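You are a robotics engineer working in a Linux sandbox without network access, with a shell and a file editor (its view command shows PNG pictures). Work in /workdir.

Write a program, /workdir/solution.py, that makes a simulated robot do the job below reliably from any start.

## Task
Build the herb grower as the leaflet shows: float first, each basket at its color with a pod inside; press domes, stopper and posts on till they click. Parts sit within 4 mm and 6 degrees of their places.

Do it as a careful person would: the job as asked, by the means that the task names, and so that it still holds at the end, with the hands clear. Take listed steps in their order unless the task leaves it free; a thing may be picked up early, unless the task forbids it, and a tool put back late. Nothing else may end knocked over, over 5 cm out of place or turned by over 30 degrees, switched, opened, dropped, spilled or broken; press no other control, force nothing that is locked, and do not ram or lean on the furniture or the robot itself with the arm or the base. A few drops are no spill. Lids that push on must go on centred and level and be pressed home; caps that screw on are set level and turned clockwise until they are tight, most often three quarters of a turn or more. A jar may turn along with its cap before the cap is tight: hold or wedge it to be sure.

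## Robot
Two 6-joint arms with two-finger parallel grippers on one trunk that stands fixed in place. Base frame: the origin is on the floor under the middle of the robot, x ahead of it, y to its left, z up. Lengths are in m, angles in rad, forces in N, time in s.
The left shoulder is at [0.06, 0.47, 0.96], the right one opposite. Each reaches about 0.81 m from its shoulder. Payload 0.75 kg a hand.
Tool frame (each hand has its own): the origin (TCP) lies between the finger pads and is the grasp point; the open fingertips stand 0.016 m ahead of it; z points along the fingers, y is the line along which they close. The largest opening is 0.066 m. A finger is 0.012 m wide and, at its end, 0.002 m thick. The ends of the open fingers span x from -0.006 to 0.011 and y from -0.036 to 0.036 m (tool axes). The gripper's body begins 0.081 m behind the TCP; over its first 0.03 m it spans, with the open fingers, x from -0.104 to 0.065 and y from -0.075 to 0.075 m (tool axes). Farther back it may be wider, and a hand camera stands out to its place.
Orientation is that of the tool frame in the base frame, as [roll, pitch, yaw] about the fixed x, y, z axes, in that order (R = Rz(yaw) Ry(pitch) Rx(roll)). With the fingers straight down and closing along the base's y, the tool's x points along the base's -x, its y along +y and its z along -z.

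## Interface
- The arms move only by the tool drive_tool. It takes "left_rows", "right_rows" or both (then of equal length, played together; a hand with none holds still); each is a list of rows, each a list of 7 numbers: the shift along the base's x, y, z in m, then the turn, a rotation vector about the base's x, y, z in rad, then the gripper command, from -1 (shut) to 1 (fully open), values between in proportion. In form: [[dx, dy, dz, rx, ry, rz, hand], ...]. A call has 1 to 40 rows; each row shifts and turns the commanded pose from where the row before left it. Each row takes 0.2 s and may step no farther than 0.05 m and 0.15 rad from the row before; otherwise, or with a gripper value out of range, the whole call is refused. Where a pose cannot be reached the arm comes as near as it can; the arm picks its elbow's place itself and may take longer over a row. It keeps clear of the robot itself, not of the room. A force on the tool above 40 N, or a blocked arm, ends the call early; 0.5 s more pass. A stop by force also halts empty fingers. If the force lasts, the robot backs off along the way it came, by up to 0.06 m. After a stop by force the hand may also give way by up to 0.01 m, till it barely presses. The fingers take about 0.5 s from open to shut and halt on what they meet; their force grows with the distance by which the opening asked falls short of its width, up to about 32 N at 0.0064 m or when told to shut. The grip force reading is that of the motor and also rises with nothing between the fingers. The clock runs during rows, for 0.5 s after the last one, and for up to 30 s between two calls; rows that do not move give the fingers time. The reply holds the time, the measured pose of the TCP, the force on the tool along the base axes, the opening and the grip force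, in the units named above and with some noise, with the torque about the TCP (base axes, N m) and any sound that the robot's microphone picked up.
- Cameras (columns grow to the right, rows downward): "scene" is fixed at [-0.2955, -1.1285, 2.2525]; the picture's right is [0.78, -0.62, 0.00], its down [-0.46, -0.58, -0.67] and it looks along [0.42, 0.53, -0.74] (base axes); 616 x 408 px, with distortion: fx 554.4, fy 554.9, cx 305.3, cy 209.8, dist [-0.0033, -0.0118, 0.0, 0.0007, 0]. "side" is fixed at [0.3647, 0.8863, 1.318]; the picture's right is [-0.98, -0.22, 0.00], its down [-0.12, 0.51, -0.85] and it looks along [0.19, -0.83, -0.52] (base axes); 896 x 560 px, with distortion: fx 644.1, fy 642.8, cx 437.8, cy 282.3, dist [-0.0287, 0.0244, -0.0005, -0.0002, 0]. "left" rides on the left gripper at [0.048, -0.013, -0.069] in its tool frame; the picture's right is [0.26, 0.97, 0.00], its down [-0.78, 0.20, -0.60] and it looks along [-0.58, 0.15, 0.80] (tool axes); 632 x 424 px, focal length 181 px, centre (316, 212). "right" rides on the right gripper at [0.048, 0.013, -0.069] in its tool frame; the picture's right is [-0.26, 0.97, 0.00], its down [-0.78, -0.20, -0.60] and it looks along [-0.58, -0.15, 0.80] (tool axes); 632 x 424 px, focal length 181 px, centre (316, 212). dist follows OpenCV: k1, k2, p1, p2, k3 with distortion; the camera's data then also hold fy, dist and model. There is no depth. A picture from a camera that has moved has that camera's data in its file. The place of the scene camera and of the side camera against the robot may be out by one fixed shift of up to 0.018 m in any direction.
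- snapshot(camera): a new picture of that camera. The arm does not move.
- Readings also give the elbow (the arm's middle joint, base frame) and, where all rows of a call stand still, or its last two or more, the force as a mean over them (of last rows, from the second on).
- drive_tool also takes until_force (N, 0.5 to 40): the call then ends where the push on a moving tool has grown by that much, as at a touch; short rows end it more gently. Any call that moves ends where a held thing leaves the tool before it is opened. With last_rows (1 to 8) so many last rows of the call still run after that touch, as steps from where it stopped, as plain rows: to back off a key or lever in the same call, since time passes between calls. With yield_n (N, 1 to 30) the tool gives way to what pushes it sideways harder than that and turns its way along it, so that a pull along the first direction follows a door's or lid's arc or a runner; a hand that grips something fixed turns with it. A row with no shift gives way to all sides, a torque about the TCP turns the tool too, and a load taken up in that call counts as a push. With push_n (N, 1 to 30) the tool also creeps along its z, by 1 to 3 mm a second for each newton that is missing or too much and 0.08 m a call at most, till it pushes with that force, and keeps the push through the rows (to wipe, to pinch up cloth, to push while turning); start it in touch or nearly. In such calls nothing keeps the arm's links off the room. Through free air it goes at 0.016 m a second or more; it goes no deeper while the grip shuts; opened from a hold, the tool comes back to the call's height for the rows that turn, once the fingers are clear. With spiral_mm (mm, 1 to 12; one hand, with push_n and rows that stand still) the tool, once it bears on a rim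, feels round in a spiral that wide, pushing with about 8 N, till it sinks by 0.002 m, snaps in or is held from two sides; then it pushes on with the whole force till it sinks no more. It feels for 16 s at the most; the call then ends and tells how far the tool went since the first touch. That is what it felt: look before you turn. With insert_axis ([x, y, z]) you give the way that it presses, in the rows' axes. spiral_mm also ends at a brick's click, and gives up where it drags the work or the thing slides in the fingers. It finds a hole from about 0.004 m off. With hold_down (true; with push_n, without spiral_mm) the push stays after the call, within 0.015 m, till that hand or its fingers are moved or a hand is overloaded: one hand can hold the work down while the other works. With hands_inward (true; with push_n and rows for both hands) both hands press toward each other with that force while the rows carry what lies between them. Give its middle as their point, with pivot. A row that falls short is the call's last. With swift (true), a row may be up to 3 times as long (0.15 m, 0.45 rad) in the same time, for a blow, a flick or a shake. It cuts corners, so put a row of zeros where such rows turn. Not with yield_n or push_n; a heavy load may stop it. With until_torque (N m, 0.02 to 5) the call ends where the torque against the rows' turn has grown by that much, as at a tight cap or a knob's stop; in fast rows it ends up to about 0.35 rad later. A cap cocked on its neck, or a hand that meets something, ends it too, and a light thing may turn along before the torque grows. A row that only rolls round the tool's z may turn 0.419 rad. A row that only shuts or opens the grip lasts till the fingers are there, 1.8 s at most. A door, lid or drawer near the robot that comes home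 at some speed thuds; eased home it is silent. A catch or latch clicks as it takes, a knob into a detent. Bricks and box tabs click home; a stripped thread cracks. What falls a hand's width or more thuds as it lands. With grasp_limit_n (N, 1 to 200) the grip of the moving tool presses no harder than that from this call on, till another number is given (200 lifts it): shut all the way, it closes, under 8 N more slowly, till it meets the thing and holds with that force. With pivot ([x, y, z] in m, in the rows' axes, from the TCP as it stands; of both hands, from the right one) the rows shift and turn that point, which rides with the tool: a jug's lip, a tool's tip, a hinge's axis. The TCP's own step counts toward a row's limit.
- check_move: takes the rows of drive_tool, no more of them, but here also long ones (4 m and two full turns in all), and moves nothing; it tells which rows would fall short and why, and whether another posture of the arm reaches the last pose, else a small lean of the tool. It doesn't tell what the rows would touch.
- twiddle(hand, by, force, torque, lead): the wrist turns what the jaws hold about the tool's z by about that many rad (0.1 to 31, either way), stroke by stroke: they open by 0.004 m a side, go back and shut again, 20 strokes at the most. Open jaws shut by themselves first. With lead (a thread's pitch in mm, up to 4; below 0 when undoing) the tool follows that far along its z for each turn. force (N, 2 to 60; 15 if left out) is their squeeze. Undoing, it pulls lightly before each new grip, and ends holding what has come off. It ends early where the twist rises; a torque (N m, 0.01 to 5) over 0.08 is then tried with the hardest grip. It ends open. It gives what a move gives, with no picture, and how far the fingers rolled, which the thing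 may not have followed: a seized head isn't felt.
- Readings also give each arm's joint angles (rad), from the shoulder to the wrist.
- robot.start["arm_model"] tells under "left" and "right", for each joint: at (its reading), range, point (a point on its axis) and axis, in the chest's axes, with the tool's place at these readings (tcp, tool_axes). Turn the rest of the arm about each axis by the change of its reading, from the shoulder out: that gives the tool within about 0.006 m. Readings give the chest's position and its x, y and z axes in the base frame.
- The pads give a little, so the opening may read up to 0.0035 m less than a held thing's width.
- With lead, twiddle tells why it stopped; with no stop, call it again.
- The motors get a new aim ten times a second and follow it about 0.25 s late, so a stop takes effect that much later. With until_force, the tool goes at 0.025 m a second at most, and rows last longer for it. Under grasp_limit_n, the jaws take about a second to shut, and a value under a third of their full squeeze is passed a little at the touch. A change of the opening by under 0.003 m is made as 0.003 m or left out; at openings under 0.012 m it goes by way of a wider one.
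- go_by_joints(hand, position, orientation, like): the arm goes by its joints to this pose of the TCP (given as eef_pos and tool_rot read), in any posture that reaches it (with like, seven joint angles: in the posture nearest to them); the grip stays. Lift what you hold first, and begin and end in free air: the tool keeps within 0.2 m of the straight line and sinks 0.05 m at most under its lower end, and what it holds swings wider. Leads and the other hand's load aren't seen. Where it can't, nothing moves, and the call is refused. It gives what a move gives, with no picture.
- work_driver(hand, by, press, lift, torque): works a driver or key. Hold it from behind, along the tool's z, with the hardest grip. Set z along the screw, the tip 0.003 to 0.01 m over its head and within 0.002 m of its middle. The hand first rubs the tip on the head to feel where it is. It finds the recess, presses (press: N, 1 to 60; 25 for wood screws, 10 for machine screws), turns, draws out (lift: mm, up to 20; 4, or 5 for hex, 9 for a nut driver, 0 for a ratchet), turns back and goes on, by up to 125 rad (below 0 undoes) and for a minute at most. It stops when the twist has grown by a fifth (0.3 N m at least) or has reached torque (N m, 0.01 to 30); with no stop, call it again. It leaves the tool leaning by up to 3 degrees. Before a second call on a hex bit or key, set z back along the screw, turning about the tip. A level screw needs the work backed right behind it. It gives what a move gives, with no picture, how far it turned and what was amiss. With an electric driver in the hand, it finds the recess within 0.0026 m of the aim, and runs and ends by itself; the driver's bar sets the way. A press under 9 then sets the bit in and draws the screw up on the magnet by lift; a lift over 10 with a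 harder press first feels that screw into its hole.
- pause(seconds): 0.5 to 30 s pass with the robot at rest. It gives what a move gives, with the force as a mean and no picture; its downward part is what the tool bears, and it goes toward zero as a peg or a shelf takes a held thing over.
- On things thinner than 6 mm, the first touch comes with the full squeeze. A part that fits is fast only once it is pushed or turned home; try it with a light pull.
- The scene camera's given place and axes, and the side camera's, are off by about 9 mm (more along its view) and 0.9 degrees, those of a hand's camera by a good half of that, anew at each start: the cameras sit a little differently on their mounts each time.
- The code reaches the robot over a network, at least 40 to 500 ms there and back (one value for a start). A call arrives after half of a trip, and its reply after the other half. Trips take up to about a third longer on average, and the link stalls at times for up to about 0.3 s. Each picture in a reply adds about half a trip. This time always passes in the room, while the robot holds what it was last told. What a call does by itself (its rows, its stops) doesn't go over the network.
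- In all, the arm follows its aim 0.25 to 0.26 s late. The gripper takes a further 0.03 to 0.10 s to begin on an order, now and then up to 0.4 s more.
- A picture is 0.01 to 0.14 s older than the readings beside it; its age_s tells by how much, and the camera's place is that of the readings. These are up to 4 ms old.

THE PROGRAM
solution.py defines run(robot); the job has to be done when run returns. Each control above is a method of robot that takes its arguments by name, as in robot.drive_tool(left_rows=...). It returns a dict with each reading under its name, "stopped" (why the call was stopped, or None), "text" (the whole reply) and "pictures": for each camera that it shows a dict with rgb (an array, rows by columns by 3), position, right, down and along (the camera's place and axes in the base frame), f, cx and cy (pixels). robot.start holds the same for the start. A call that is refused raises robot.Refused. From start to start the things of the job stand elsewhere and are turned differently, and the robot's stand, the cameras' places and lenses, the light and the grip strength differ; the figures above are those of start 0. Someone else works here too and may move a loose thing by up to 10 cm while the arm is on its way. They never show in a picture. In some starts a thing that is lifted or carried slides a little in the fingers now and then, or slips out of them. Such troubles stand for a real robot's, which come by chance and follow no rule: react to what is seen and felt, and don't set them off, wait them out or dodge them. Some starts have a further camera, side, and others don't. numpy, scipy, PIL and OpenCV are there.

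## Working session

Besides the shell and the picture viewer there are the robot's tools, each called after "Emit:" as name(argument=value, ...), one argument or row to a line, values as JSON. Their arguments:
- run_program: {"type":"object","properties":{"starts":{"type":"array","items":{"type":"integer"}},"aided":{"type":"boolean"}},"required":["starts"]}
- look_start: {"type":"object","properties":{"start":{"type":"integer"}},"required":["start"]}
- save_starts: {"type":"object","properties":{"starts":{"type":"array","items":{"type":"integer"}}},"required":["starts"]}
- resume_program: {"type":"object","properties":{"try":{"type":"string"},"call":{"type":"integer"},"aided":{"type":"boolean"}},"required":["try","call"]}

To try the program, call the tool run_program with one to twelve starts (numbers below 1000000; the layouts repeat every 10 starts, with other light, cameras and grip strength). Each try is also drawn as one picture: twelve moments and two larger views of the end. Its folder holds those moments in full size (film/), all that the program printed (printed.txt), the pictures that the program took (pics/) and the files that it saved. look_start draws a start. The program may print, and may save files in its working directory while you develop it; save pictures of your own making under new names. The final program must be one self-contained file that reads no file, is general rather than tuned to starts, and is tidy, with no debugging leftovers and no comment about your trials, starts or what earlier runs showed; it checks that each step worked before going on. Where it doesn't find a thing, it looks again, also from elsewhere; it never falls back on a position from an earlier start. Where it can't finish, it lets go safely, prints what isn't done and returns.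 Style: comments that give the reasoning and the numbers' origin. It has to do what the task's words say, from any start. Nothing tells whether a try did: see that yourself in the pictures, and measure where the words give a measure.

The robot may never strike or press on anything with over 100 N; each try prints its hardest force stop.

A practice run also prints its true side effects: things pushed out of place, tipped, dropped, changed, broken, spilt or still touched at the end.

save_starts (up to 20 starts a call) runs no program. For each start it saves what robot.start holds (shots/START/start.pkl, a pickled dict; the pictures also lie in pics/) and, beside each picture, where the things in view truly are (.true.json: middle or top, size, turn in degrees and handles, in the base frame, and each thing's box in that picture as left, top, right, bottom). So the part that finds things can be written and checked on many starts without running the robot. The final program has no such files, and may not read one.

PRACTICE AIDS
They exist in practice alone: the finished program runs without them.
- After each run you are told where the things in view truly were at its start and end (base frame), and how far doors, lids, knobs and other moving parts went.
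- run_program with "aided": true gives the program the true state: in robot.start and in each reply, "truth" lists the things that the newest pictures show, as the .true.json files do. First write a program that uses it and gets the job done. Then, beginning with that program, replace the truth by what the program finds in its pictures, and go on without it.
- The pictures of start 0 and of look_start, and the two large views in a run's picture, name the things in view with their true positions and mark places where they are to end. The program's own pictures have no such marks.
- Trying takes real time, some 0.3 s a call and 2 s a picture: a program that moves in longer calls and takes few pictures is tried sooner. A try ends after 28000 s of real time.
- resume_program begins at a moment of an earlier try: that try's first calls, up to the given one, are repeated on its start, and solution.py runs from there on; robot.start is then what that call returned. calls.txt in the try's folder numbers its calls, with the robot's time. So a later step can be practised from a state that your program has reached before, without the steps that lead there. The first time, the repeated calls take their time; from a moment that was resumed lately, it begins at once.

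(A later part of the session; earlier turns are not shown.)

```bash
cd /workdir && cat src/c_shape.py src/c_parts.py
```

```text
# ---------------------------------------------------------------- shapes (given in mm)

def rounded(length, width, corner, x=0, y=0):
    """Outline of a rectangle with round corners."""
    angle = (np.linspace(0, 90, 7) + 90 * np.arange(4)[:, None]) * DEG
    middles = np.array([[1, 1], [-1, 1], [-1, -1], [1, -1]]) * (np.array([length, width]) / 2 - corner) + [x, y]
    return (middles[:, None] + corner * np.stack([np.cos(angle), np.sin(angle)], -1)).reshape(-1, 2)


def circle(diameter, x=0, y=0):
    return rounded(diameter, diameter, diameter / 2, x, y)


def ring(outer, inner, foot, top):
    """Profile of a tube, from its diameters and heights."""
    return [(inner / 2, foot), (outer / 2, foot), (outer / 2, top), (inner / 2, top)]


def along_outline(outline, count=None):
    """Evenly spaced points on a closed outline, and its direction at each."""
    closed = np.vstack([outline, outline[:1]]).astype(float)
    length = np.r_[0, np.cumsum(norm(np.diff(closed, axis=0)) + 1e-9)]
    count = count or int(length[-1] / np.clip(length[-1] / 36, 2, 8))
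    marks = (np.arange(count) + 0.5) * length[-1] / count
    side = np.searchsorted(length, marks) - 1
    return np.transpose([np.interp(marks, length, c) for c in closed.T]), unit(np.diff(closed, axis=0))[side]


def lines_at(outline, height):
    """An outline as sharp edges: rows of a point (m) and the edge's direction there."""
    points, directions = along_outline(outline)
    return np.c_[points * MM, np.full(len(points), height * MM), directions, np.zeros(len(points))]


class Section:
    """Signed distances (m, below 0 inside) to a plane figure: an outline with holes."""

    def __init__(self, outlines):
        corners = np.vstack(outlines)
        self.cell = 0.25 if np.ptp(corners, axis=0).min() < 60 else 0.5
        self.low = corners.min(0) - 20
        self.size = ((corners.max(0) + 20 - self.low) / self.cell).astype(int)
        inside = np.zeros(self.size[::-1], np.uint8)
        cv2.fillPoly(inside, [np.int32(np.round((o - self.low) / self.cell)) for o in outlines], 1)
        self.table = self.cell * (cv2.distanceTransform(1 - inside, cv2.DIST_L2, 5) + 0.5 * inside
                                  - cv2.distanceTransform(inside, cv2.DIST_L2, 5))

    def __call__(self, u, v):
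        u, v = (u / MM - self.low[0]) / self.cell + 0.5, (v / MM - self.low[1]) / self.cell + 0.5
        i, j = np.clip(u, 0, self.size[0] - 1), np.clip(v, 0, self.size[1] - 1)
        beyond = np.hypot(u - i, v - j)
        return MM * (self.table[j.astype(int), i.astype(int)] + 0.7 * self.cell * beyond)


class Turned:
    """A profile of (radius, height), listed outward and up, turned about an upright axis."""

    def __init__(self, profile, x=0, y=0):
        profile = np.array(profile, float)
        self.axis = np.array([x, y, 0]) * MM
        self.section = Section([np.where(profile[:, :1] == 0, profile - [15, 0], profile)])
        sides = unit(np.roll(profile, -1, 0) - profile)
        sharp = ((sides * np.roll(sides, 1, 0)).sum(1) < 0.85) & (profile[:, 0] > 0)
        self.lines = np.vstack([lines_at(circle(2 * r, x, y), z) for r, z in profile[sharp]])
        points, directions = along_outline(profile, 60)
        self.walls = np.c_[points * MM, directions][(directions[:, 1] > 0.2) & (points[:, 0] > 0)]
        self.box = np.array([[-1, -1, 0], [1, 1, 0]]) * profile[:, 0].max() + [x, y, 0]
        self.box[:, 2] = profile[:, 1].min(), profile[:, 1].max()

    def distance(self, p):
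        return self.section(np.hypot(p[..., 0] - self.axis[0], p[..., 1] - self.axis[1]), p[..., 2])

    def limbs(self, eye):
        """Where sight lines from the eye graze the round wall."""
        r, z, outward, upward = self.walls.T
        x, y, height = eye - self.axis
        cosine = (r + outward / upward * (height - z)) / max(np.hypot(x, y), 1e-6)
        rows = []
        for side in (1, -1):
            angle = np.arctan2(y, x) + side * np.arccos(np.clip(cosine, -1, 1))
            c, s = np.cos(angle), np.sin(angle)
            points = np.c_[r * c, r * s, z] + self.axis
            rows.append(np.c_[points, unit(np.cross(np.c_[upward * c, upward * s, -outward], points - eye))])
        return np.vstack(rows)[np.tile(np.abs(cosine) < 1, 2)]


class Slab:
    """An outline with holes, raised between two heights."""

    def __init__(self, foot, top, *outlines):
        self.foot, self.top, self.section = foot * MM, top * MM, Section(outlines)
        self.lines = np.vstack([lines_at(outline, top) for outline in outlines] + [lines_at(outlines[0], foot)])
        self.box = np.array([[*outlines[0].min(0), foot], [*outlines[0].max(0), top]])

    def distance(self, p):
        flat, high = self.section(p[..., 0], p[..., 1]), np.maximum(p[..., 2] - self.top, self.foot - p[..., 2])
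        return np.hypot(np.maximum(flat, 0), np.maximum(high, 0)) + np.minimum(np.maximum(flat, high), 0)

    def limbs(self, eye):
        return np.zeros((0, 6))


class Shape:
    """A part's solids and the lines printed on it. Its origin is the middle of its foot. rests lists
    the ways it may be found: by how many degrees it leans, and how high its support usually is."""

    def __init__(self, *solids, marks=(), hidden=(), clear=False, weight=0.1, rests=((0, 0),)):
        self.solids, self.clear, self.weight = solids + tuple(hidden), clear, weight
        self.shown, self.rests = solids, [(lean * DEG, height * MM) for lean, height in rests]
        self.round = len(solids) == 1 and isinstance(solids[0], Turned)
        self.lines = np.vstack([solid.lines for solid in solids] + list(marks))
        corners = np.vstack([solid.box for solid in self.solids]) * MM
        self.box = np.array([corners.min(0), corners.max(0)])
        self.middle, self.height = self.box.mean(0), self.box[1, 2]
        self.radius = norm(self.box[1] - self.middle)
        # Points all over it, some 8 mm apart, to tell what it would touch.
        points = np.vstack([self.lines[:, :3]] + [solid.limbs(np.array([*eye, 0]))[:, :3]
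                                                   for solid in solids for eye in ((1, 0), (0, 1))])
        self.skin = points[np.unique(np.round(points / (8 * MM)), axis=0, return_index=True)[1]]

    def distance(self, points):
        return np.min([solid.distance(points) for solid in self.solids], axis=0)

    def edges(self, eye):
        return np.vstack([self.lines] + [solid.limbs(eye) for solid in self.shown])

    def resting(self, spot, lean=0.0, yaw=0.0):
        """Its pose with its middle over a spot of a level surface, leaning toward the yaw."""
        R = turn(2, yaw) @ turn(1, lean)
        lowest = (self.lines[:, :3] @ turn(1, lean)[2]).min() if lean else 0
        return pose(spot - R @ self.middle * [1, 1, 0] - lowest * UP, R)


class Thing:
    def __init__(self, name, shape, paints=(), T=None):
        self.name, self.shape, self.paints, self.pose = name, shape, paints, T

    def at(self, T):
        return Thing(self.name, self.shape, self.paints, T)

    @property
    def middle(self):
        return place(self.pose, self.shape.middle)

    def distance(self, points, beyond=0.02):
        """Signed distances of points from the thing; for those farther off, just a bound."""
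        local = (points - self.pose[:3, 3]) @ self.pose[:3, :3]
        distance = np.maximum(self.shape.box[0] - local, local - self.shape.box[1]).max(-1)
        near = distance < beyond
        if near.any():
            distance[near] = self.shape.distance(local[near])
        return distance


# The kit and its two trays, as measured in close pictures. Weights are in N. Most feet have a
# 2 mm chamfer, so the lowest edge that shows lies that much above the support.
EAR_X, EAR_TOP, RIM, FLOOR, PLATE = 141, 40, 66, 6, 8
FLANGE, COLLAR, POST_PIN, POST_SHOULDER, PLUG = 43, 46, 18, 158, 8.5
STEM_HOLE, FILL_HOLE = (103, 22), (103, -22)
BASKET_HOLES = [(x, 8) for x in (-100, -48, 4, 56)]
LABELS = [(x, -34) for x, _ in BASKET_HOLES]
RACK_HOLES = [(x, -92) for x in (-114, -38, 38, 114)]
SOCKETS = [(-50, -105), (50, -105)]
TROUGH = Shape(Slab(2, RIM, rounded(260, 110, 11), rounded(249, 99, 6)),
               Turned(ring(35.5, 30, FLOOR, 40), *STEM_HOLE),
               *[Turned(ring(26, 10, 2, EAR_TOP), x) for x in (-EAR_X, EAR_X)],
               hidden=[Slab(0, FLOOR, rounded(256, 106, 9))])
DECK = Shape(Slab(2, PLATE, rounded(260, 110, 11), circle(10.5, *STEM_HOLE), circle(23, *FILL_HOLE),
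                  *[circle(34, *hole) for hole in BASKET_HOLES]),
             marks=[lines_at(rounded(45.5, 25.5, 0.1, *label), PLATE) for label in LABELS], weight=1.2, rests=[(0, 20)])
LAMP = Shape(Slab(2, 14, rounded(310, 40, 11), circle(9.6, -EAR_X), circle(9.6, EAR_X)), weight=1.2, rests=[(0, 20)])
BASKET = Shape(Turned([(0, 0), (11.1, 0.7), (15.6, FLANGE), (21.4, FLANGE), (21.4, COLLAR), (17.4, COLLAR), (17.4, 58),
                       (14.2, 58), (13.3, FLANGE), (9, 3), (0, 3)]), rests=[(0, 8), (76, 2), (180, 2)])
POD = Shape(Turned([(0, 0), (6.5, 0), (8.4, 2), (12.4, 46.5), (0, 47)]), marks=[lines_at(circle(6), 47.5)],
            rests=[(0, 6), (85, 4), (180, 4)])
DOME = Shape(Turned([(0, 0), (20.1, 0)] + [(20.2 * np.cos(a), 13 + 20.2 * np.sin(a)) for a in np.arange(0, 90, 10) * DEG]
                    + [(0, 33.2)]), marks=[lines_at(circle(35.2), 0)], clear=True, rests=[(0, 6), (180, 4)])
FLOAT = Shape(Turned([(0, 0), (11.5, 0), (13.5, 2), (13.5, 20.5), (3.7, 22.5), (3.7, 84), (0, 84)]), rests=[(0, 6), (90, 2)])
STOPPER = Shape(Turned([(0, 0), (9.8, 0), (11.7, 2), (11.7, PLUG), (14.7, PLUG), (14.7, 21), (0, 22)]),
                rests=[(0, 4), (90, 2), (180, 4)])
POST = Shape(Turned([(0, 0), (4.8, 0), (4.8, POST_PIN), (7.4, POST_PIN), (7.4, POST_SHOULDER), (4.2, POST_SHOULDER),
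                     (4.2, 172.5), (2.5, 174.5), (0, 174.5)]), weight=0.5, rests=[(0, 6), (90, 2)])
SMALL_TRAY = Shape(Slab(0, 8, rounded(330, 250, 14)),
                   Slab(50, 54, rounded(310, 52, 0.1, 0, -92), *[circle(34, *hole) for hole in RACK_HOLES]),
                   *[Turned(ring(32, 21, 8, 22), x, -22) for x, _ in RACK_HOLES],
                   hidden=[Slab(8, 50, rounded(6, 52, 0.1, x, -92)) for x in (-152, 152)])
LARGE_TRAY = Shape(Slab(0, 8, rounded(330, 250, 14)), *[Turned(ring(23, 11, 8, 25.5), *socket) for socket in SOCKETS],
                   hidden=[Slab(8, 20, rounded(8, 180, 0.1, x, 20)) for x in (-107, 107)])
```

```bash
cd /workdir && cat src/c_view.py src/d_calib.py
```

```text
# ---------------------------------------------------------------- pictures

# The corners of a finger that outline it for the hand's camera: tool x, y beyond the pad, tool z.
FINGER = np.array([(x, y, 17) for x in (-5.5, 7.5) for y in (-0.7, 3)]
                  + [(-28, -0.7, -40), (29, -0.7, -40), (17, 21, -40), (-28, -0.7, -68), (29, -0.7, -66), (20, 30, -60)]) * MM

# Colours as measured in pictures, against the camera's white: the logarithms of red/green, of
# blue/green and of the brightness, then how far each varies with the shading.
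PAINTS = {"white": (0.0, -0.01, -0.15, 0.035, 0.035, 0.2), "grey": (-0.015, 0.045, -0.72, 0.03, 0.03, 0.3),
          "clear": (-0.09, 0.04, -0.5, 0.03, 0.03, 0.2), "table": (0.155, -0.135, -1.0, 0.045, 0.045, 0.25),
          "peat": (0.28, -0.22, -1.4, 0.05, 0.05, 0.35), "bamboo": (0.14, -0.34, -0.31, 0.05, 0.07, 0.15),
          "cork": (0.27, -0.38, -0.7, 0.06, 0.07, 0.3), "orange": (0.68, -0.65, -1.06, 0.15, 0.15, 0.3),
          "green": (-0.48, -0.62, -1.4, 0.18, 0.25, 0.6), "purple": (0.3, 0.65, -1.25, 0.13, 0.22, 0.6),
          "yellow": (0.22, -0.9, -0.9, 0.11, 0.25, 0.55), "red": (1.0, -0.03, -1.45, 0.33, 0.12, 0.6),
          "blue": (-0.42, 0.45, -1.15, 0.12, 0.12, 0.55), "other": (0.0, 0.0, -1.5, 0.6, 0.6, 1.2)}


def hue_of(rgb):
    shade = np.log(np.asarray(rgb, np.float32) + 8)
    return shade @ np.float32([[1, 0, 1 / 3], [-1, -1, 1 / 3], [0, 1, 1 / 3]])


class View:
    """A hand camera's picture, with the joint readings that it was taken at."""

    def __init__(self, arm, picture, read):
        self.arm, self.read, self.opening = arm, read, arm.opening
        self.rgb = np.ascontiguousarray(picture["rgb"][..., :3])
        self.f, self.centre = picture["f"], np.array([picture["cx"], picture["cy"]]) - 0.5
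        # On a log scale a step counts the same in light and shade. Colour counts double, as the
        # clear domes differ from the tray in little else.
        shade = np.log(self.rgb.astype(np.float32) + 30)
        self.tone = 2 * shade - shade.mean(-1, keepdims=True)
        self.labels = self.labelled = None
        self.update()

    def update(self):
        self.tool = self.arm.fk(self.read + self.arm.errors[:6])
        self.camera = self.arm.camera_at(self.read, self.arm.errors)
        self.eye = self.camera[:3, 3]
        self.clear = np.zeros(self.rgb.shape[:2], np.uint8)
        self.clear[2:-2, 2:-2] = 1
        for side in (1, -1):
            corners = (FINGER + [0, self.opening / 2, 0]) * [1, side, 1]
            pixels = np.clip(self.project(carry(self.tool, corners))[0], -2e4, 2e4)
            cv2.fillConvexPoly(self.clear, cv2.convexHull(np.int32(pixels)), 0)

    def shows(self, paints):
        """Whether each pixel's likeliest paint is one of these."""
        if self.labelled is not self.arm.white:
            hue = hue_of(cv2.GaussianBlur(self.rgb, (3, 3), 0)) - self.arm.white
            costs = [cv2.transform(np.square(hue - np.float32(p[:3])), 0.5 / np.square([p[3:]])) + np.float32(np.log(p[3:]).sum())
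                     for p in PAINTS.values()]
            self.labels, self.labelled = np.argmin(costs, 0).astype(np.uint8), self.arm.white
            self.labels[(self.rgb.min(-1) > 215) & (self.rgb.max(-1) > 250)] = list(PAINTS).index("white")
        return np.isin(list(PAINTS), paints)[self.labels]

    def project(self, points):
        """Pixels and depths of points."""
        local = (points - self.eye) @ self.camera[:3, :3]
        depth = np.maximum(local[..., 2], 1e-6)
        return self.centre + self.f * local[..., :2] / depth[..., None], depth

    def rays(self, pixels):
        flat = (np.asarray(pixels, float) - self.centre) / self.f
        return unit(np.concatenate([flat, np.ones_like(flat[..., :1])], -1) @ self.camera[:3, :3].T)

    def at(self, image, pixels):
        """An image's nearest values at pixels; those outside it take the border's."""
        column = np.clip(pixels[..., 0] + 0.5, 0, image.shape[1] - 1).astype(int)
        return image[np.clip(pixels[..., 1] + 0.5, 0, image.shape[0] - 1).astype(int), column]

    def unhidden(self, points, things):
        """Which points no thing stands in front of."""
        steps = np.r_[np.arange(1, 30, 2), np.arange(30, 160, 4)] * MM
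        toward = self.eye - points
        walk = points[:, None] + np.minimum(steps, norm(toward)[:, None])[..., None] * unit(toward)[:, None]
        seen = np.ones(len(points), bool)
        for thing in things:
            if not thing.shape.clear and len(points):
                # Most things are nowhere near the sight lines.
                off = norm(np.cross(thing.middle - points, unit(toward)))
                near = seen & (off < thing.shape.radius)
                if near.any():
                    seen[near] = thing.distance(walk[near], 0).min(1) > -0.3 * MM
        return seen

    def edges(self, thing, others):
        """The thing's edges that this picture can show: their points, and the normals of the planes
        through them and the eye."""
        rows = thing.shape.edges(place(inverse(thing.pose), self.eye))
        points = carry(thing.pose, rows[:, :3])
        planes = np.cross(rows[:, 3:] @ thing.pose[:3, :3].T, unit(points - self.eye))
        pixels, depth = self.project(points)
        keep = (self.at(self.clear, pixels) > 0) & (depth > 0.03) & (norm(planes) > 0.2)
        keep[keep] = self.unhidden(points[keep], [thing] + [other for other in others if other is not thing])
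        return points[keep], unit(planes[keep])

    def steps_near(self, points, planes, reach):
        """Looks across each edge for a step in the picture, about reach pixels to either side.
        Returns how far off it is (pixels), how sure it is (0 to 1), and pixels per metre there."""
        pixels, depth = self.project(points)
        across = (planes @ self.camera[:3, :3])[:, :2]
        scale, across = self.f / depth / norm(across), unit(across)
        offsets = np.arange(-int(4 * reach + 4), int(4 * reach + 5)) / 2
        line = pixels[:, None] + offsets[:, None] * across[:, None]
        beside = (across[:, ::-1] * [1, -1])[:, None]
        tone = sum(cv2.remap(self.tone, np.float32(line + k * beside), None, cv2.INTER_LINEAR) for k in (-1, 0, 1)) / 3
        step = norm(tone[:, 3:] - tone[:, :-3]) * (self.at(self.clear, line[:, 3:]) & self.at(self.clear, line[:, :-3]))
        before, here, after, offsets = step[:, :-2], step[:, 1:-1], step[:, 2:], offsets[2:-3] + 0.25
        # Grain makes steps of about 0.03; from 0.1 on a step is surely an edge.
        sure = ((here > before) & (here >= after) & (before > 0) & (after > 0)) * here ** 2 / (here ** 2 + 0.07 ** 2)
        best = (sure * here ** 0.3 * np.exp(-0.5 * (offsets / reach) ** 2)).argmax(1)
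        before, here, after, sure = (a[np.arange(len(best)), best] for a in (before, here, after, sure))
        return offsets[best] + 0.25 * (after - before) / np.maximum(2 * here - before - after, 1e-6) * (sure > 0), sure, scale


# ---------------------------------------------------------------- calibration

def features(view):
    """Rays (camera axes) and descriptors of a picture's corners, leaving out the black fingers."""
    grey = cv2.cvtColor(view.rgb, cv2.COLOR_RGB2GRAY)
    fingers = cv2.morphologyEx((grey < 28).astype(np.uint8), cv2.MORPH_OPEN, np.ones((7, 7)))
    sift = cv2.SIFT_create(1500, contrastThreshold=0.015, enable_precise_upscale=True)
    points, looks = sift.detectAndCompute(grey, 1 - cv2.dilate(fingers, np.ones((15, 15))))
    if len(points) < 20:
        return np.zeros((0, 3)), np.zeros((0, 128))
    flat = (np.array([p.pt for p in points]) - view.centre) / view.f
    return np.c_[flat, np.ones(len(flat))], np.sqrt(looks / looks.sum(1, keepdims=True))


def tracks_of(views):
    """Corners that are seen in several pictures: each sighting's picture, corner number and ray."""
    found = [features(view) for view in views]
    first = np.cumsum([0] + [len(rays) for rays, _ in found])
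    links = []
    for i, j in itertools.combinations(range(len(views)), 2):
        (rays_i, looks_i), (rays_j, looks_j) = found[i], found[j]
        if min(len(rays_i), len(rays_j)) == 0 or views[i].camera[:3, 2] @ views[j].camera[:3, 2] < 0.3:
            continue
        alike = looks_i @ looks_j.T
        second, best = np.sqrt(np.maximum(2 - 2 * np.partition(alike, -2, 1)[:, -2:], 0)).T
        match = alike.argmax(1)
        mine = np.flatnonzero((best < 0.75 * second) & (alike.argmax(0)[match] == np.arange(len(match))))
        if len(mine) >= 12:
            _, agree = cv2.findEssentialMat(rays_i[mine, :2], rays_j[match[mine], :2], np.eye(3),
                                            cv2.USAC_MAGSAC, 0.999, 0.8 / views[i].f)
            if agree is not None and agree.sum() >= 12:
                mine = mine[agree.ravel() > 0]
                links.append(np.c_[first[i] + mine, first[j] + match[mine]])
    if not links:
        raise Trouble("the pictures have nothing in common")
    links = np.vstack(links)
    graph = coo_matrix((np.ones(len(links)), links.T), shape=(first[-1],) * 2)
    corner = connected_components(graph, directed=False)[1]
    picture = np.repeat(np.arange(len(views)), np.diff(first))
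    pictures_each = np.bincount(np.unique(np.c_[corner, picture], axis=0)[:, 0])
    keep = ((pictures_each == np.bincount(corner)) & (pictures_each >= 2))[corner]
    return picture[keep], np.unique(corner[keep], return_inverse=True)[1], np.vstack([r for r, _ in found])[keep]


def calibrate(arms, views):
    """Finds each arm's errors from what the pictures have in common
    (a bundle adjustment). Returns the corners' places and their typical misfit in pixels."""
    picture, corner, rays = tracks_of(views)
    count, f = corner.max() + 1, views[0].f
    reads = np.array([view.read for view in views])

    def cameras(x):
        T = np.zeros((len(views), 4, 4))
        for arm, own in zip(arms, x.reshape(-1, 15)):
            mine = np.array([view.arm is arm for view in views])
            T[mine] = arm.camera_at(reads[mine], arm.errors + arm.doubt @ own)
        return T[picture]

    def summed(values):
        total = np.zeros((count,) + values.shape[1:])
        np.add.at(total, corner, values)
        return total

    def misfit(T, places):
        local = ((places[corner] - T[:, :3, 3])[:, None] @ T[:, :3, :3])[:, 0]
        return f * (local[:, :2] / np.maximum(local[:, 2:], 0.02) - rays[:, :2]), local[:, 2]

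    x, weight = np.zeros(15 * len(arms)), np.ones(len(picture))
    for trust in np.geomspace(10, 0.35, 14):        # pixels; beyond it a sighting counts less and less
        T = cameras(x)
        along = unit((T[:, :3, :3] @ rays[..., None])[..., 0])
        across, depth = np.eye(3) - along[:, :, None] * along[:, None, :], np.ones(len(picture))
        for _ in range(2):                          # where the rays meet, near ones counting more
            A = across * ((weight + 1e-6) / np.maximum(depth, 0.05) ** 2)[:, None, None]
            places = np.linalg.solve(summed(A) + 1e-9 * np.eye(3), summed(A @ T[:, :3, 3:]))[..., 0]
            error, depth = misfit(T, places)
        usable = summed(1.0 * ((depth < 0.06) | (depth > 5)))[corner] == 0
        weight = usable / (1 + (norm(error) / trust) ** 2) ** 2
        w = np.sqrt(weight)[:, None, None] / trust
        by_x = w * np.stack([misfit(cameras(x + d), places)[0] - error for d in 1e-4 * np.eye(len(x))], -1) / 1e-4
        by_place = w * np.stack([misfit(T, places + d)[0] - error for d in 1e-6 * np.eye(3)], -1) / 1e-6
        # The corners' own places are eliminated from the equations (Schur complement).
        J = np.concatenate([by_x, w * error[..., None]], -1)
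        mixed = summed(by_place.transpose(0, 2, 1) @ J)
        own = np.linalg.solve(summed(by_place.transpose(0, 2, 1) @ by_place) + 1e-3 * np.eye(3), mixed)
        H = np.einsum("nai,naj->ij", J, J) - np.einsum("nai,naj->ij", mixed, own)
        x = x - np.linalg.solve(H[:-1, :-1] + np.eye(len(x)), H[:-1, -1] + x)
    # A quarter of the formal certainty is kept, since sightings share their errors.
    left = np.linalg.inv(H[:-1, :-1] / 4 + np.eye(len(x)))
    for k, arm in enumerate(arms):
        own = slice(15 * k, 15 * k + 15)
        arm.errors, arm.doubt = arm.errors + arm.doubt @ x[own], arm.doubt @ np.linalg.cholesky(left[own, own])
    for view in views:
        view.update()
    sure = (summed(1.0 * (weight > 0.2)) >= 3) & (summed(1.0 * (weight < 0.02)) == 0)
    return places[sure], np.median(norm(error[usable]))
```

```bash
cd /workdir && cat src/e_fit.py src/e_find.py src/f_room.py
```

```text
# ---------------------------------------------------------------- fitting shapes to pictures

def fit(things, views, spreads, others=(), reaches=(4, 3, 2, 1.5, 1, 1), arms=()):
    """Moves things till their edges lie on the pictures' steps. A thing's spread says how far it may
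    be from where it was: a 6 x 6 matrix whose columns are such steps. The calibration of the given
    arms is refined along with them. Returns each thing's share of edges that were found."""
    starts = [thing.pose for thing in things]
    size = 6 * len(things) + 15 * len(arms)
    x = np.zeros(size)                      # in units of the spreads
    errors = [arm.errors for arm in arms]
    for reach in reaches:
        H, g, found = np.eye(size), x.copy(), np.zeros((len(things), 2))
        for view in views:
            by_camera = np.zeros((6, size))
            if view.arm in arms:
                first = 6 * len(things) + 15 * arms.index(view.arm)
                moved = view.arm.camera_at(view.read, view.arm.errors + 1e-3 * view.arm.doubt.T)
                by_camera[:, first:first + 15] = gap(view.camera, moved).T / 1e-3
            for k, thing in enumerate(things):
                points, planes = view.edges(thing, [*things, *others])
                if len(points) < 5:
                    continue
                # A step of reach beyond the first is a pixel, or 1.5 mm where that is more.
                wide = 1 + (reach - 1) * np.clip(1.5 * MM * view.f / np.median(view.project(points)[1]), 1, 4)
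                off, sure, scale = view.steps_near(points, planes, wide)
                J = -np.c_[planes, np.cross(points - view.eye, planes)] @ by_camera
                J[:, 6 * k:6 * k + 6] = np.c_[planes, np.cross(points - starts[k][:3, 3], planes)] @ spreads[k]
                J *= scale[:, None]
                # Edge points share their errors: those less than 4 pixels apart count as one, and
                # a picture as a whole is good to about half a millimetre.
                crowd = np.minimum(1, scale * 2.5 * MM / 4)
                weight = crowd * sure / (1 + (off / (0.6 * wide)) ** 2) / (0.5 ** 2 + (0.4 * MM * scale) ** 2)
                H += J.T @ (weight[:, None] * J)
                g -= J.T @ (weight * off)
                found[k] += (crowd * sure * (np.abs(off) < 0.8 + 0.4 * MM * scale)).sum(), crowd.sum()
        x -= np.linalg.solve(H, g)
        for k, thing in enumerate(things):
            thing.pose = nudged(starts[k], spreads[k] @ x[6 * k:6 * k + 6])
        for arm, before, own in zip(arms, errors, x[6 * len(things):].reshape(-1, 15)):
            arm.errors = before + arm.doubt @ own
        for view in views if arms else ():
            view.update()
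    return found[:, 0] / (found[:, 1] + 5)


# ---------------------------------------------------------------- finding things

CELL = 3 * MM


def white_of(views):
    """What a camera makes of white: the brightest 3 % of its pixels show the trough, lamp or leaflet.
    The cast is taken from those that are not overexposed."""
    def brightest(colours):
        return hue_of(np.median(colours[colours.min(1) >= np.percentile(colours.min(1), 97)], 0))

    colours = np.vstack([view.rgb[view.clear > 0][::7] for view in views])
    return np.append(brightest(colours[colours.max(1) < 245])[:2], brightest(colours)[2])


def votes(views, paints, points):
    """For each point, the share of the pictures that show one of the paints there; near ones count more."""
    agree, total = 0, 0.3
    for view in views:
        pixels, depth = view.project(points)
        weight = view.at(view.clear, pixels) * (depth > 0.03) * 0.3 / np.maximum(norm(points - view.eye), 0.2)
        agree, total = agree + weight * view.at(view.shows(paints), pixels), total + weight
    return agree / total


def grid(low, high, z, cell=CELL):
    x, y = np.meshgrid(np.arange(low[0], high[0], cell), np.arange(low[1], high[1], cell), indexing="ij")
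    return np.stack([x, y, 0 * x + z], -1)


def stencil(thing, z):
    """A level cut through a thing: above 0 within its outline, below 0 in a band around it."""
    half = CELL * np.ceil(thing.shape.radius / CELL + 5)
    solid = thing.distance(grid((-half, -half), (half + CELL / 2,) * 2, z)) < 1 * MM
    inside = np.zeros(solid.shape, np.uint8)
    cv2.drawContours(inside, cv2.findContours(np.uint8(solid), cv2.RETR_EXTERNAL, cv2.CHAIN_APPROX_NONE)[0], -1, 1, -1)
    away = cv2.distanceTransform(1 - inside, cv2.DIST_L2, 5)
    band = (away > 1) & (away < 5.5)
    return np.float32(inside / max(inside.sum(), 1) - band / max(band.sum(), 1))


def guesses(thing, views, table, low, high, places):
    """Poses at which the thing's outline holds much of its paint and little lies around it."""
    shape, ways, scores = thing.shape, [], []
    for lean, support in shape.rests:
        model = thing.at(shape.resting((table + support) * UP, lean))
        if shape.round:
            heights = table + support + np.ptp(carry(model.pose, shape.skin)[:, 2]) * np.array([0.3, 0.6, 0.88])
        else:
            heights = table + support + np.array([1 * MM, shape.solids[0].top - 1 * MM])
        layers = [(np.float32(votes(views, thing.paints, grid(low, high, z))), stencil(model, z)) for z in heights]
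        for yaw in np.arange(0, 360, 4 if not shape.round else 15 if np.sin(lean) > 0.1 else 360):
            score = 0
            for share, cut in layers:
                turned = cv2.warpAffine(cut, cv2.getRotationMatrix2D((len(cut) // 2,) * 2, float(yaw), 1), cut.shape)
                score = score + cv2.filter2D(share, -1, turned, borderType=cv2.BORDER_CONSTANT) / len(layers)
            ways.append(shape.resting((table + support) * UP, lean, yaw * DEG))
            scores.append(score)
    scores, spots, ways, found = np.array(scores), grid(low, high, table), np.array(ways), []
    best = scores.max(0)
    for _ in range(places):
        if best.max() < 0.05:
            break
        near = norm(spots - spots[np.unravel_index(best.argmax(), best.shape)]) < 0.7 * min(shape.radius, 0.045)
        best[near] = 0
        here = scores[:, near]
        way, spot = np.unravel_index(np.argsort(-here, axis=None)[:3000], here.shape)
        poses = shifted(ways[way], spots[near][spot] - table * UP)
        merit = here[way, spot] - shape.round * overhang(thing, poses, views)
        # Paint tells poorly which end is which, so several ways of lying there are kept.
        for _ in range(6 if shape.round else 2):
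            if np.isfinite(merit.max()):
                found.append(poses[merit.argmax()])
                axis = 2 if shape.round else 0
                merit[poses[:, :3, axis] @ found[-1][:3, axis] > np.cos(25 * DEG if shape.round else 1.5)] = -np.inf
    return found


def overhang(thing, poses, views):
    """How far the thing would stick out of its paint at each pose, in mm on average. Only the table's
    paint is surely behind it; any other may be something in front, and counts half."""
    points = carry(poses, thing.shape.skin[::len(thing.shape.skin) // 50 + 1])
    near, total = showing(thing.at(poses[0]), views)[:8], 0
    for view in near:
        pixels, depth = view.project(points)
        away = cv2.distanceTransform(np.uint8(~view.shows(thing.paints)), cv2.DIST_L2, 3)
        off = np.minimum(view.at(away, pixels) * depth / view.f / MM, 5) * view.at(view.clear, pixels)
        total += (off * (0.5 + 0.5 * view.at(view.shows(["table"]), pixels))).mean(1) / len(near)
    return total


def spread(thing, shift, height, lean, yaw):
    """How far a thing may be off (mm and degrees), turning about its middle."""
    S = np.diag([shift * MM, shift * MM, height * MM, lean * DEG, lean * DEG, yaw * DEG])
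    S[:3, 3:] = np.cross(S[3:, 3:].T, thing.pose[:3, 3] - thing.middle).T
    return S


def likeness(thing, views, others):
    """How well the thing's outline and the patch of its paint overlap in the pictures, 0 to 1."""
    radius = thing.shape.radius
    across, depths = np.linspace(-1.15, 1.15, 15) * radius, np.arange(-radius, radius, 3 * MM)
    both, either = 0, 5
    for view in views:
        sight = unit(thing.middle - view.eye)
        u = unit(np.cross(sight, view.camera[:3, 1] + view.camera[:3, 0]))
        points = (thing.middle + across[:, None, None] * u + across[:, None] * np.cross(sight, u)).reshape(-1, 3)
        pixels, depth = view.project(points)
        seen = (view.at(view.clear, pixels) > 0) & (depth > 0.03)
        if seen.any():
            walk = points[seen, None] + depths[:, None] * unit(points[seen] - view.eye)[:, None]
            solid = thing.distance(walk, 0) < 0
            covered, painted = solid.any(1), view.at(view.shows(thing.paints), pixels[seen])
            first = np.where(covered[:, None], walk[np.arange(len(walk)), solid.argmax(1)], points[seen])
            counts = view.unhidden(first, others)
            both, either = both + (covered & painted)[counts].sum(), either + (covered | painted)[counts].sum()
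    return both / either


def showing(thing, views):
    """The pictures that show a good part of the thing, the nearest first."""
    points = carry(thing.pose, thing.shape.skin)
    views = [view for view in views if view.at(view.clear, view.project(points)[0]).mean() > 0.3]
    return sorted(views, key=lambda view: norm(view.eye - thing.middle))


def ranked(thing, poses, views, others):
    """The thing fitted from each of the poses, as (score, edges, paint, thing), the best first."""
    trials = []
    for T in poses:
        trial = thing.at(T)
        lying = trial.shape.round and 0.5 < lean_of(T) < 2.6
        loose = spread(trial, 5, 4, 4, 10) if lying else spread(trial, 6, 6, 3 if trial.shape.round else 0.5, 3)
        near = showing(trial, views)[:12]
        reaches = (4, 3, 2, 1.5, 1) if trial.shape.round else (6, 5, 4, 4, 3, 2, 1.5, 1)
        edges, paint = fit([trial], near, [loose], others, reaches)[0], likeness(trial, near, others)
        skin = carry(trial.pose, trial.shape.skin)
        if not any((other.distance(skin) < -2 * MM).mean() > 0.15 for other in others):
            trials.append((edges * (paint + 0.2), edges, paint, trial))
    return sorted(trials, key=lambda trial: -trial[0])


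# ---------------------------------------------------------------- moving among things

TABLE = 0.74                # the worktop's nominal height; it is measured again after the survey
HEADINGS = np.arange(-180, 180, 15) * DEG


def hand_spheres(opening, side):
    """The hand as spheres in the tool frame (rows of x, y, z and radius), from its outline in pictures."""
    rows = []
    for z in (15, 12, 8, 3, -3, -10, -19, -30, -44, -61):
        radius = np.interp(z, (-72, -40, 16), (12, 9.5, 1))
        back, front = np.interp(z, (-40, 16), (-27, -4.5)), np.interp(z, (-40, 16), (28, 6.5))
        rows += [(x, y * (opening / MM / 2 + radius), z, radius)
                 for x in np.linspace(back + radius, front - radius, 3) for y in (1, -1)]
    rows += [(x, y, -85, 14) for x in (-10, 13) for y in range(-63, 64, 21)]            # the fingers' rail
    rows += [(52, -13 * side, -80, 18), (35, -13 * side, -100, 20)]                     # camera
    rows += [(x, y, -115, 24) for x in (-102, -80, -50) for y in (-8, 8)]               # bracket
    rows += [(-15, 0, z, 32) for z in (-120, -150, -180, -205)]                         # motor and wrist
    return np.array(rows) * MM


class Room:
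    """What stands on the table, and the ways round it."""

    def __init__(self):
        self.table = TABLE
        self.things = []
        self.clutter = None     # corners seen on whatever else is there, such as the leaflet

    def distance(self, points, without=(), table=True):
        """Distances from points to the nearest thing, good up to 5 cm."""
        flat = points.reshape(-1, 3)
        distance = flat[:, 2] - self.table if table else np.ones(len(flat))
        for thing in self.things:
            if thing not in without:
                near = norm(flat - thing.middle) < thing.shape.radius + 0.05
                if near.any():
                    distance[near] = np.minimum(distance[near], thing.distance(flat[near], 0.05))
        if self.clutter:
            distance = np.minimum(distance, self.clutter.query(flat, distance_upper_bound=0.08)[0] - 0.02)
        return distance.reshape(points.shape[:-1])

    def clearance(self, arm, q, opening, without=(), loaded=False, table=True):
        """The least distance of the arm, and if loaded of what it holds, from all else."""
        T, joints, _ = arm.links(q)
        spheres = hand_spheres(opening, arm.side)
        if loaded and arm.held:
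            spheres = np.vstack([spheres, np.c_[carry(arm.hold, arm.held.shape.skin), 0 * arm.held.shape.skin[:, 0]]])
        share = np.linspace(0, 1, 6)[:, None]
        forearm = joints[..., 2:3, :] * share + joints[..., 3:4, :] * (1 - share)
        points = np.concatenate([carry(T, spheres[:, :3]), forearm], -2)
        return (self.distance(points, [*without, arm.held], table) - np.r_[spheres[:, 3], [0.035] * 6]).min(-1)

    def way(self, arm, goal, opening):
        """Paths from where the arm is to joint angles: the shortest that keeps 15 mm from everything.
        Where it must, the hand rises, and draws in toward the shoulder to be able to."""
        def raised(q, height, inward):
            T = arm.fk(q)
            home = unit((arm.shoulder - T[:3, 3]) * [1, 1, 0])
            options = arm.ik(shifted(T, max(0, height - T[2, 3]) * UP + home * (inward + np.arange(0, 0.2, 0.01))[:, None]))
            return options[np.argmax(arm.slack(options) > 0)]

        ends = self.clearance(arm, np.array([arm.q, goal]), opening, loaded=True)
        best, best_score = None, -np.inf
        for inward, height in itertools.product((0, 0.06, 0.14), self.table + np.arange(0, 0.38, 0.04)):
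            up, down = raised(arm.q, height, inward), raised(goal, height, inward)
            paths = [arm.line(arm.fk(up)), arm.swing(down, up), arm.line(arm.fk(goal), arm.fk(down))]
            q = np.vstack(paths)
            if arm.slack(q).min() < min(0, arm.slack(arm.q)) - 0.03 or np.abs(np.diff(q, axis=0)).max() > 0.2:
                continue
            # Near its ends a way need not be freer than they are.
            tcp = arm.fk(q)[:, :3, 3]
            wanted = np.minimum(15 * MM, (ends - 1.5 * MM + 0.2 * norm(tcp[:, None] - tcp[[0, -1]])).min(1))
            spare = min(0, (self.clearance(arm, q, opening, loaded=True) - wanted).min())
            score = 100 * spare - norm(np.diff(tcp, axis=0)).sum()
            if score > best_score:
                best, best_score, best_spare = [path for path in paths if len(path) > 1] or paths[-1:], score, spare
            if spare == 0:
                break
        if best is None or best_spare < -6 * MM:
            raise Trouble(f"there is no free way for the {arm.name} arm")
        return best

    def travel(self, arm, target):
        paths = self.way(arm, arm.ik(target), arm.opening)
        stop = arm.follow(*paths, pace=0.03 if arm.held else 0.045)
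        if stop:
            raise Trouble(f"the {arm.name} arm was stopped on its way ({stop})")

    def lookouts(self, arm, point, distance):
        """Tool poses that show a point in the clear top of the picture from about a distance."""
        heading, tilt, far = (a.ravel() for a in np.meshgrid(HEADINGS, np.arange(-15, 50, 15) * DEG, distance * np.array([1, 1.3])))
        R = tool_axes(heading, tilt)
        sight = R @ arm.stated_mount[:3, :3] @ unit(np.array([0, -0.62, 1]))
        T = pose(point - far[:, None] * sight - R @ arm.stated_mount[:3, 3], R)
        keep = arm.slack(arm.ik(T)) > 0.03
        keep[keep] = self.clearance(arm, arm.ik(T[keep]), arm.opening, loaded=True) > 0.025
        return T[keep], sight[keep], far[keep]

    def look_at(self, arm, point, distance=0.2, earlier=()):
        """A picture of a point, from a side that the earlier pictures did not show."""
        T, sight, far = self.lookouts(arm, point, distance)
        if not len(T):
            raise Trouble(f"the {arm.name} hand cannot look there")
        score = -0.12 * np.abs(arm.ik(T) - arm.q).max(-1) - 3 * far - 0.3 * norm(sight[:, :2])
        if earlier:
            score += np.min([norm(sight - unit(point - view.eye)) + 0.15 * norm(T[:, :3, 0] - view.tool[:3, 0])
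                             for view in earlier], axis=0)
        self.travel(arm, T[score.argmax()])
        return arm.look()
```

```bash
cd /workdir && cat exp/e5.py && cat src/dev_log.py && cat dev/core.py dev/per.py dev/d1.py
```

```text
SURVEY = {"left": (1.0, [(.50,.45,0,10),(.53,.47,-60,5),(.57,.48,-110,15),(.48,.37,-160,-15),(.56,.37,65,15),(.51,.40,-20,30),(.52,.29,-80,25),(.45,.18,-35,25),(.44,.13,35,10),(.50,.25,-130,10)]),
          "right": (0.98, [(.49,-.31,0,10),(.55,-.33,75,15),(.52,-.25,130,5),(.45,-.30,170,-20),(.55,-.35,20,35),(.51,-.28,-50,10),(.49,-.19,40,25),(.42,-.12,-15,15),(.47,-.13,105,15),(.42,-.08,55,40)])}
def run(robot):
    robot=Log(robot); out=open('out.txt','w')
    def say(*a): print(*a,file=out,flush=True)
    arms=[Arm(robot,n) for n in('left','right')]
    def park(a): return pose([0.28,0.56*a.side,1.08],tool_axes(0.3*a.side,0))
    for a in arms:
        a.follow(a.line(shifted(a.tool,UP*max(0,1.04-a.tcp[2]))),a.swing(a.ik(park(a)),a.ik(shifted(a.tool,UP*max(0,1.04-a.tcp[2])))),pace=0.045)
    V=[]
    for a in arms:
        z,L=SURVEY[a.name]
        for x,y,h,t in L:
            X=pose([x,y,z],tool_axes(h*DEG,t*DEG)); s=a.follow(a.swing(a.ik(X)),pace=0.045); say('survey',a.name,gap(X,a.tool)*1000,s); V.append(a.look())
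        a.follow(a.swing(a.ik(park(a))),pace=0.045)
    t0=_time.process_time(); cloud,e=calibrate(arms,V); say('cal',len(cloud),e,_time.process_time()-t0,[a.errors*1000 for a in arms],robot.r.start['time_s'],arms[1].reply['time_s'])
    room=Room(); SH={'stoneware trough':TROUGH,'level float':FLOAT,'planting deck':DECK,'lamp bar':LAMP,'peat pod':POD,'humidity dome':DOME}
    for t in robot.start['truth']:
        s=SH.get(t['name'],BASKET); c=np.array(t['centre']); c[2]=t['foot_top_z'][0]+.008*(s is DECK)
        if t['tilt']>10: c[2]=.74
        room.things.append(Thing(t['name'],s,pose(c+[.003,0,0],turn(2,t['yaw']*DEG))))
    by={t.name:t for t in room.things}
    if 'planting deck' in by:
        D=by['planting deck'].pose; tray=pose(place(D,[0,-.062,0])*[1,1,0]+.74*UP,D[:3,:3]); room.things.append(Thing('tray',LARGE_TRAY,tray))
        for x,y in SOCKETS: room.things.append(Thing('post',POST,pose(place(tray,[x*MM,y*MM,.008]))))
    room.clutter=cKDTree(np.vstack([cloud[(cloud[:,0]>.72)&(cloud[:,2]>.83)],[5,5,5]]))
    for a in arms:
        pts=[t.middle for t in room.things if t.name!='tray' and (t.middle[1]>by['stoneware trough'].middle[1]-.02)==(a.side>0)]
        if a.side>0: pts+=[place(by['stoneware trough'].pose,[x,0,.04]) for x in(-.12,.12)]+[place(by[n].pose,[x,0,0]) for n in('planting deck','lamp bar') if n in by for x in(-.1,.1)]
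        mine=[]
        for p in pts:
            t0=_time.process_time()
            try: v=room.look_at(a,p,0.2,[v for v in mine if norm(v.eye-p)<.26]); mine.append(v); say('look',a.name,p,v.tool[:3,3],round(_time.process_time()-t0,2))
            except Trouble as e: say('look',a.name,p,e)
        V+=mine; room.travel(a,park(a))
    t0=_time.process_time(); cloud,e=calibrate(arms,V); say('cal',len(cloud),e,_time.process_time()-t0,[a.errors*1000 for a in arms],arms[1].reply['time_s'])
    a=arms[0]; tr=by['stoneware trough']; mine=[v for v in V if v.arm is a]
    say('fit',fit([tr],mine,[np.diag([4*MM]*3+[.3*DEG]*2+[2*DEG])],room.things),tr.pose[:3,3]*1000,heading_of(tr.pose)/DEG)
    opts=[]
    for end,y,flip,t in itertools.product((-1,1),(-.025,.025),(-1,1),np.arange(0,45,5)*DEG):
        X=pose(place(tr.pose,[end*.1272,y,.062]),tool_axes(heading_of(tr.pose)+flip*np.pi/2,t)); Y=shifted(X,UP*.05)
        if min(a.slack(a.ik(X)),a.slack(a.ik(Y)))>.03 and room.clearance(a,a.ik(X),.03,[tr])>.01: opts.append((t+.01*norm(X[:3,3]-a.shoulder)-2*(end*tr.pose[1,0]>0),len(opts),X))
    if not opts: return
    X=min(opts)[2]; a.set_opening(.03); room.travel(a,shifted(X,UP*.04)); a.settle(shifted(X,UP*.04)); a.follow(a.line(X),pace=.01); say('at',gap(X,a.tool)*1000)
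    def rep(tag,Y): r=robot.pause(seconds=.5); a.take_reading(r); say(tag,gap(Y,a.tool)*1000,a.opening,r['left_wrist_force'],a.heard[-150:].replace('\n','|') if 'sound' in a.heard else '')
    rep('before',X); a.set_opening(0,200); rep('shut',X); a.look()
    for dz in(.01,.02,.03,0):
        Y=shifted(X,UP*dz); a.follow(a.line(Y),pace=.006,free=False); rep(f'lift {dz}',Y); a.look()
    d=unit((a.shoulder-X[:3,3])*[1,1,0])
    for k in(.02,.04,.06,.08):
        Y=shifted(X,d*k); a.follow(a.line(Y),pace=.006,free=False); rep(f'drag {k}',Y)
    a.set_opening(.03); rep('open',Y); a.follow(a.line(shifted(a.tool,UP*.06)),pace=.01); a.set_opening(.066); a.look(); a.follow(a.line(shifted(a.tool,UP*.1+d*.1)),pace=.02)
import pickle as _pickle, time as _time
class Log:
    def __init__(s,robot):
        s.r=robot; s.start=robot.start; s.Refused=robot.Refused; s.f=open('log.pkl','wb'); s.n=0; s.put('start',{},robot.start)
    def put(s,name,kw,r):
        r=dict(r); r['pictures']={c:{k:v for k,v in p.items() if k!='rgb'} for c,p in r.get('pictures',{}).items()}; r['wall']=_time.time(); r['cpu']=_time.process_time()
        _pickle.dump((name,kw,r),s.f); s.f.flush()
    def __getattr__(s,name):
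        def f(**kw):
            r=getattr(s.r,name)(**kw); s.n+=1; s.put(name,kw,r); return r
        return f
np.set_printoptions(precision=2,suppress=True,linewidth=220)
import sys,glob,pickle,os,time
sys.path.insert(0,'/workdir')
def load(*names):
    return ''.join(open(f'/workdir/src/{n}.py').read() for n in names)
class FakeRobot:
    def __init__(s,start): s.start=start
def rd(d):
    return d if '/' in d else '/workdir/runs/'+d
def replay(G,d,upto=10**9):
    """arms and all hand views of a logged run; G = globals with the program loaded"""
    import util
    d=rd(d); L=util.calls(d); R=FakeRobot(L[0][2]); arms={h:G['Arm'](R,h) for h in('left','right')}; V=[]
    for p in util.pics(d,upto=upto):
        if p['cam'] not in arms: continue
        a=arms[p['cam']]; a.take_reading(p['read']); R.snapshot=lambda camera,p=p:{'pictures':{camera:p}}
        v=a.look(); v.call=p['call']; v.truth=p['truth']; V.append(v)
    return list(arms.values()),V,L
def calibrated(G,d,name='cal.pkl',upto=10**9):
    d=rd(d)
    arms,V,L=replay(G,d,upto); C=pickle.load(open(d+'/'+name,'rb'))
    for a in arms:
        if a.name in C: a.errors,a.doubt=C[a.name]
    for v in V: v.update()
    for a in arms:
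        if 'white_of' in G and any(v.arm is a for v in V): a.white=G['white_of']([v for v in V[:20] if v.arm is a])
    T={}
    for t in L[0][2].get('truth',[]): T.setdefault(t['name'],[]).append(t)
    G['CLOUD']=C.get('cloud')
    return arms,V,T
from rect import *
exec(load('c_shape','c_parts','c_view','e_fit','e_find'))
def draw(v,things,others=(),k=3,box=None,found=False):
    im=cv2.resize(v.rgb,None,fx=k,fy=k,interpolation=cv2.INTER_CUBIC); im=(255*(im/255.)**.8).astype(np.uint8)
    cs,_=cv2.findContours(cv2.resize(v.clear,None,fx=k,fy=k,interpolation=0),cv2.RETR_LIST,1); cv2.drawContours(im,cs,-1,(255,0,255),1)
    for t in things:
        p,n=v.edges(t,[*things,*others])
        if len(p)==0: continue
        uv=v.project(p)[0]; off,sure,sc=v.steps_near(p,n,1)
        for a,o,s in zip(uv,off,sure): cv2.circle(im,tuple(np.int32((a+.5)*k*8-4)),8,(0,255,0) if abs(o)<1 and s>.5 else (255,255,0) if s>.5 else (0,200,255),-1,cv2.LINE_AA,3)
    if box is not None:
        t=things[0] if box is True else box; b=t.shape.box; c=carry(t.pose,np.array(list(itertools.product(*b.T)))); uv=v.project(c)[0]
        lo=np.clip(uv.min(0)-8,0,[600,400]).astype(int)*k; hi=np.clip(uv.max(0)+8,20,[632,424]).astype(int)*k; im=im[lo[1]:hi[1],lo[0]:hi[0]]
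    return im
def tiles(ims,n,size=320,labels=None,name='/workdir/v/a.png'):
    sheet([cv2.resize(i,None,fx=size/max(i.shape[:2]),fy=size/max(i.shape[:2]),interpolation=cv2.INTER_AREA) if i.size else np.zeros((9,9,3),np.uint8) for i in ims],n,labels=labels,name=name)
SH={'stoneware trough':TROUGH,'level float':FLOAT,'planting deck':DECK,'lamp bar':LAMP,'peat pod':POD,'humidity dome':DOME}
def truth_things(T,G=np.array([3.5,1.7,0.5])*MM):
    out=[]
    for n,L in T.items():
        for t in L:
            s=SH.get(n,BASKET)
            if t['tilt']>10: continue
            out.append(Thing(n,s,(),shifted(tp(t),G+UP*.006*(s is DECK))))
    return out
def S(p=3,z=None,tilt=0.5,yaw=2): return np.diag([p*MM,p*MM,(z or p)*MM,tilt*DEG,tilt*DEG,yaw*DEG])
SHP={'trough':TROUGH,'deck':DECK,'lamp':LAMP,'float':FLOAT,'stopper':STOPPER,'pod':POD,'dome':DOME,'post':POST,'small':SMALL_TRAY,'large':LARGE_TRAY}
PT={'trough':['white'],'deck':['bamboo'],'lamp':['white'],'float':['cork','orange'],'stopper':['blue'],'pod':['peat'],'dome':['clear'],'post':['grey'],'small':['grey'],'large':['grey']}
def found(s): return [Thing(n,SHP.get(n,BASKET),PT.get(n,[n]),T) for n,T in pickle.load(open(rd(f'007_start{s}')+'/found.pkl','rb'))]
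from per import *
np.set_printoptions(precision=1,suppress=True,linewidth=200)
K=[('trough',TROUGH,['white'],1),('deck',DECK,['bamboo'],1),('lamp',LAMP,['white'],1),]+[(c,BASKET,[c],1) for c in('green','purple','yellow','red')]+[('float',FLOAT,['cork','orange'],1),('stopper',STOPPER,['blue'],1),('pod',POD,['peat'],4),('dome',DOME,['clear'],4),('small',SMALL_TRAY,['grey','clear'],1),('large',LARGE_TRAY,['grey','clear','bamboo'],1),('post',POST,['grey'],2)]
only=os.environ.get('ONLY','').split()
for s in sys.argv[1:]:
    arms,V,T=calibrated(globals(),f'007_start{s}','cal20.pkl',20)
    for a in arms: a.white=white_of([v for v in V if v.arm is a])
    known=[]
    for n,sh,p,c in K:
        t0=time.time(); t=Thing(n,sh,p); W=((.3,-.6),(.88,.76)) if n!='large' else (known[1].middle[:2]-.3,known[1].middle[:2]+.3); G=[known[1].pose@pose([0,-.062,-.022])] if n=='large' else guesses(t,V,.74,*W,c+2) if n!='post' else []; t1=time.time(); G+=[known[-1].pose@pose([x*MM,y*MM,.008]) for x,y in SOCKETS if n=='post']; R=ranked(t,G,V,known); got=[]; rest=[]
        for r in R:
            if len(got)<c and all(norm(r[3].middle-g[3].middle)>.02 for g in got): got.append(r)
            elif all(norm(r[3].middle-g[3].middle)>.004 or norm(r[3].pose[:3,2 if sh.round else 0]-g[3].pose[:3,2 if sh.round else 0])>.3 for g in got+rest): rest.append(r)
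        if only and n in only and 0: pass
        tr=[np.array(x['centre']) for k in T for x in T[k] if n in k]
        f=lambda r:f'{r[1]:.2f}/{r[2]:.2f} l{lean_of(r[3].pose)/DEG:.0f}'+(f' d{min(norm((r[3].middle-x)[:2]) for x in tr)*1000:.0f}' if tr else f' {r[3].middle*1000}')
        if not only or n in only: print(s,n.ljust(7),len(G),f'{t1-t0:.1f}+{time.time()-t1:.1f}s',' | '.join(f(r) for r in got),'  <<  ',' | '.join(f(r) for r in rest[:2]))
        known+=[r[3] for r in got]
    pickle.dump([(t.name,t.pose) for t in known],open(rd(f'007_start{s}')+'/found.pkl','wb'))
```

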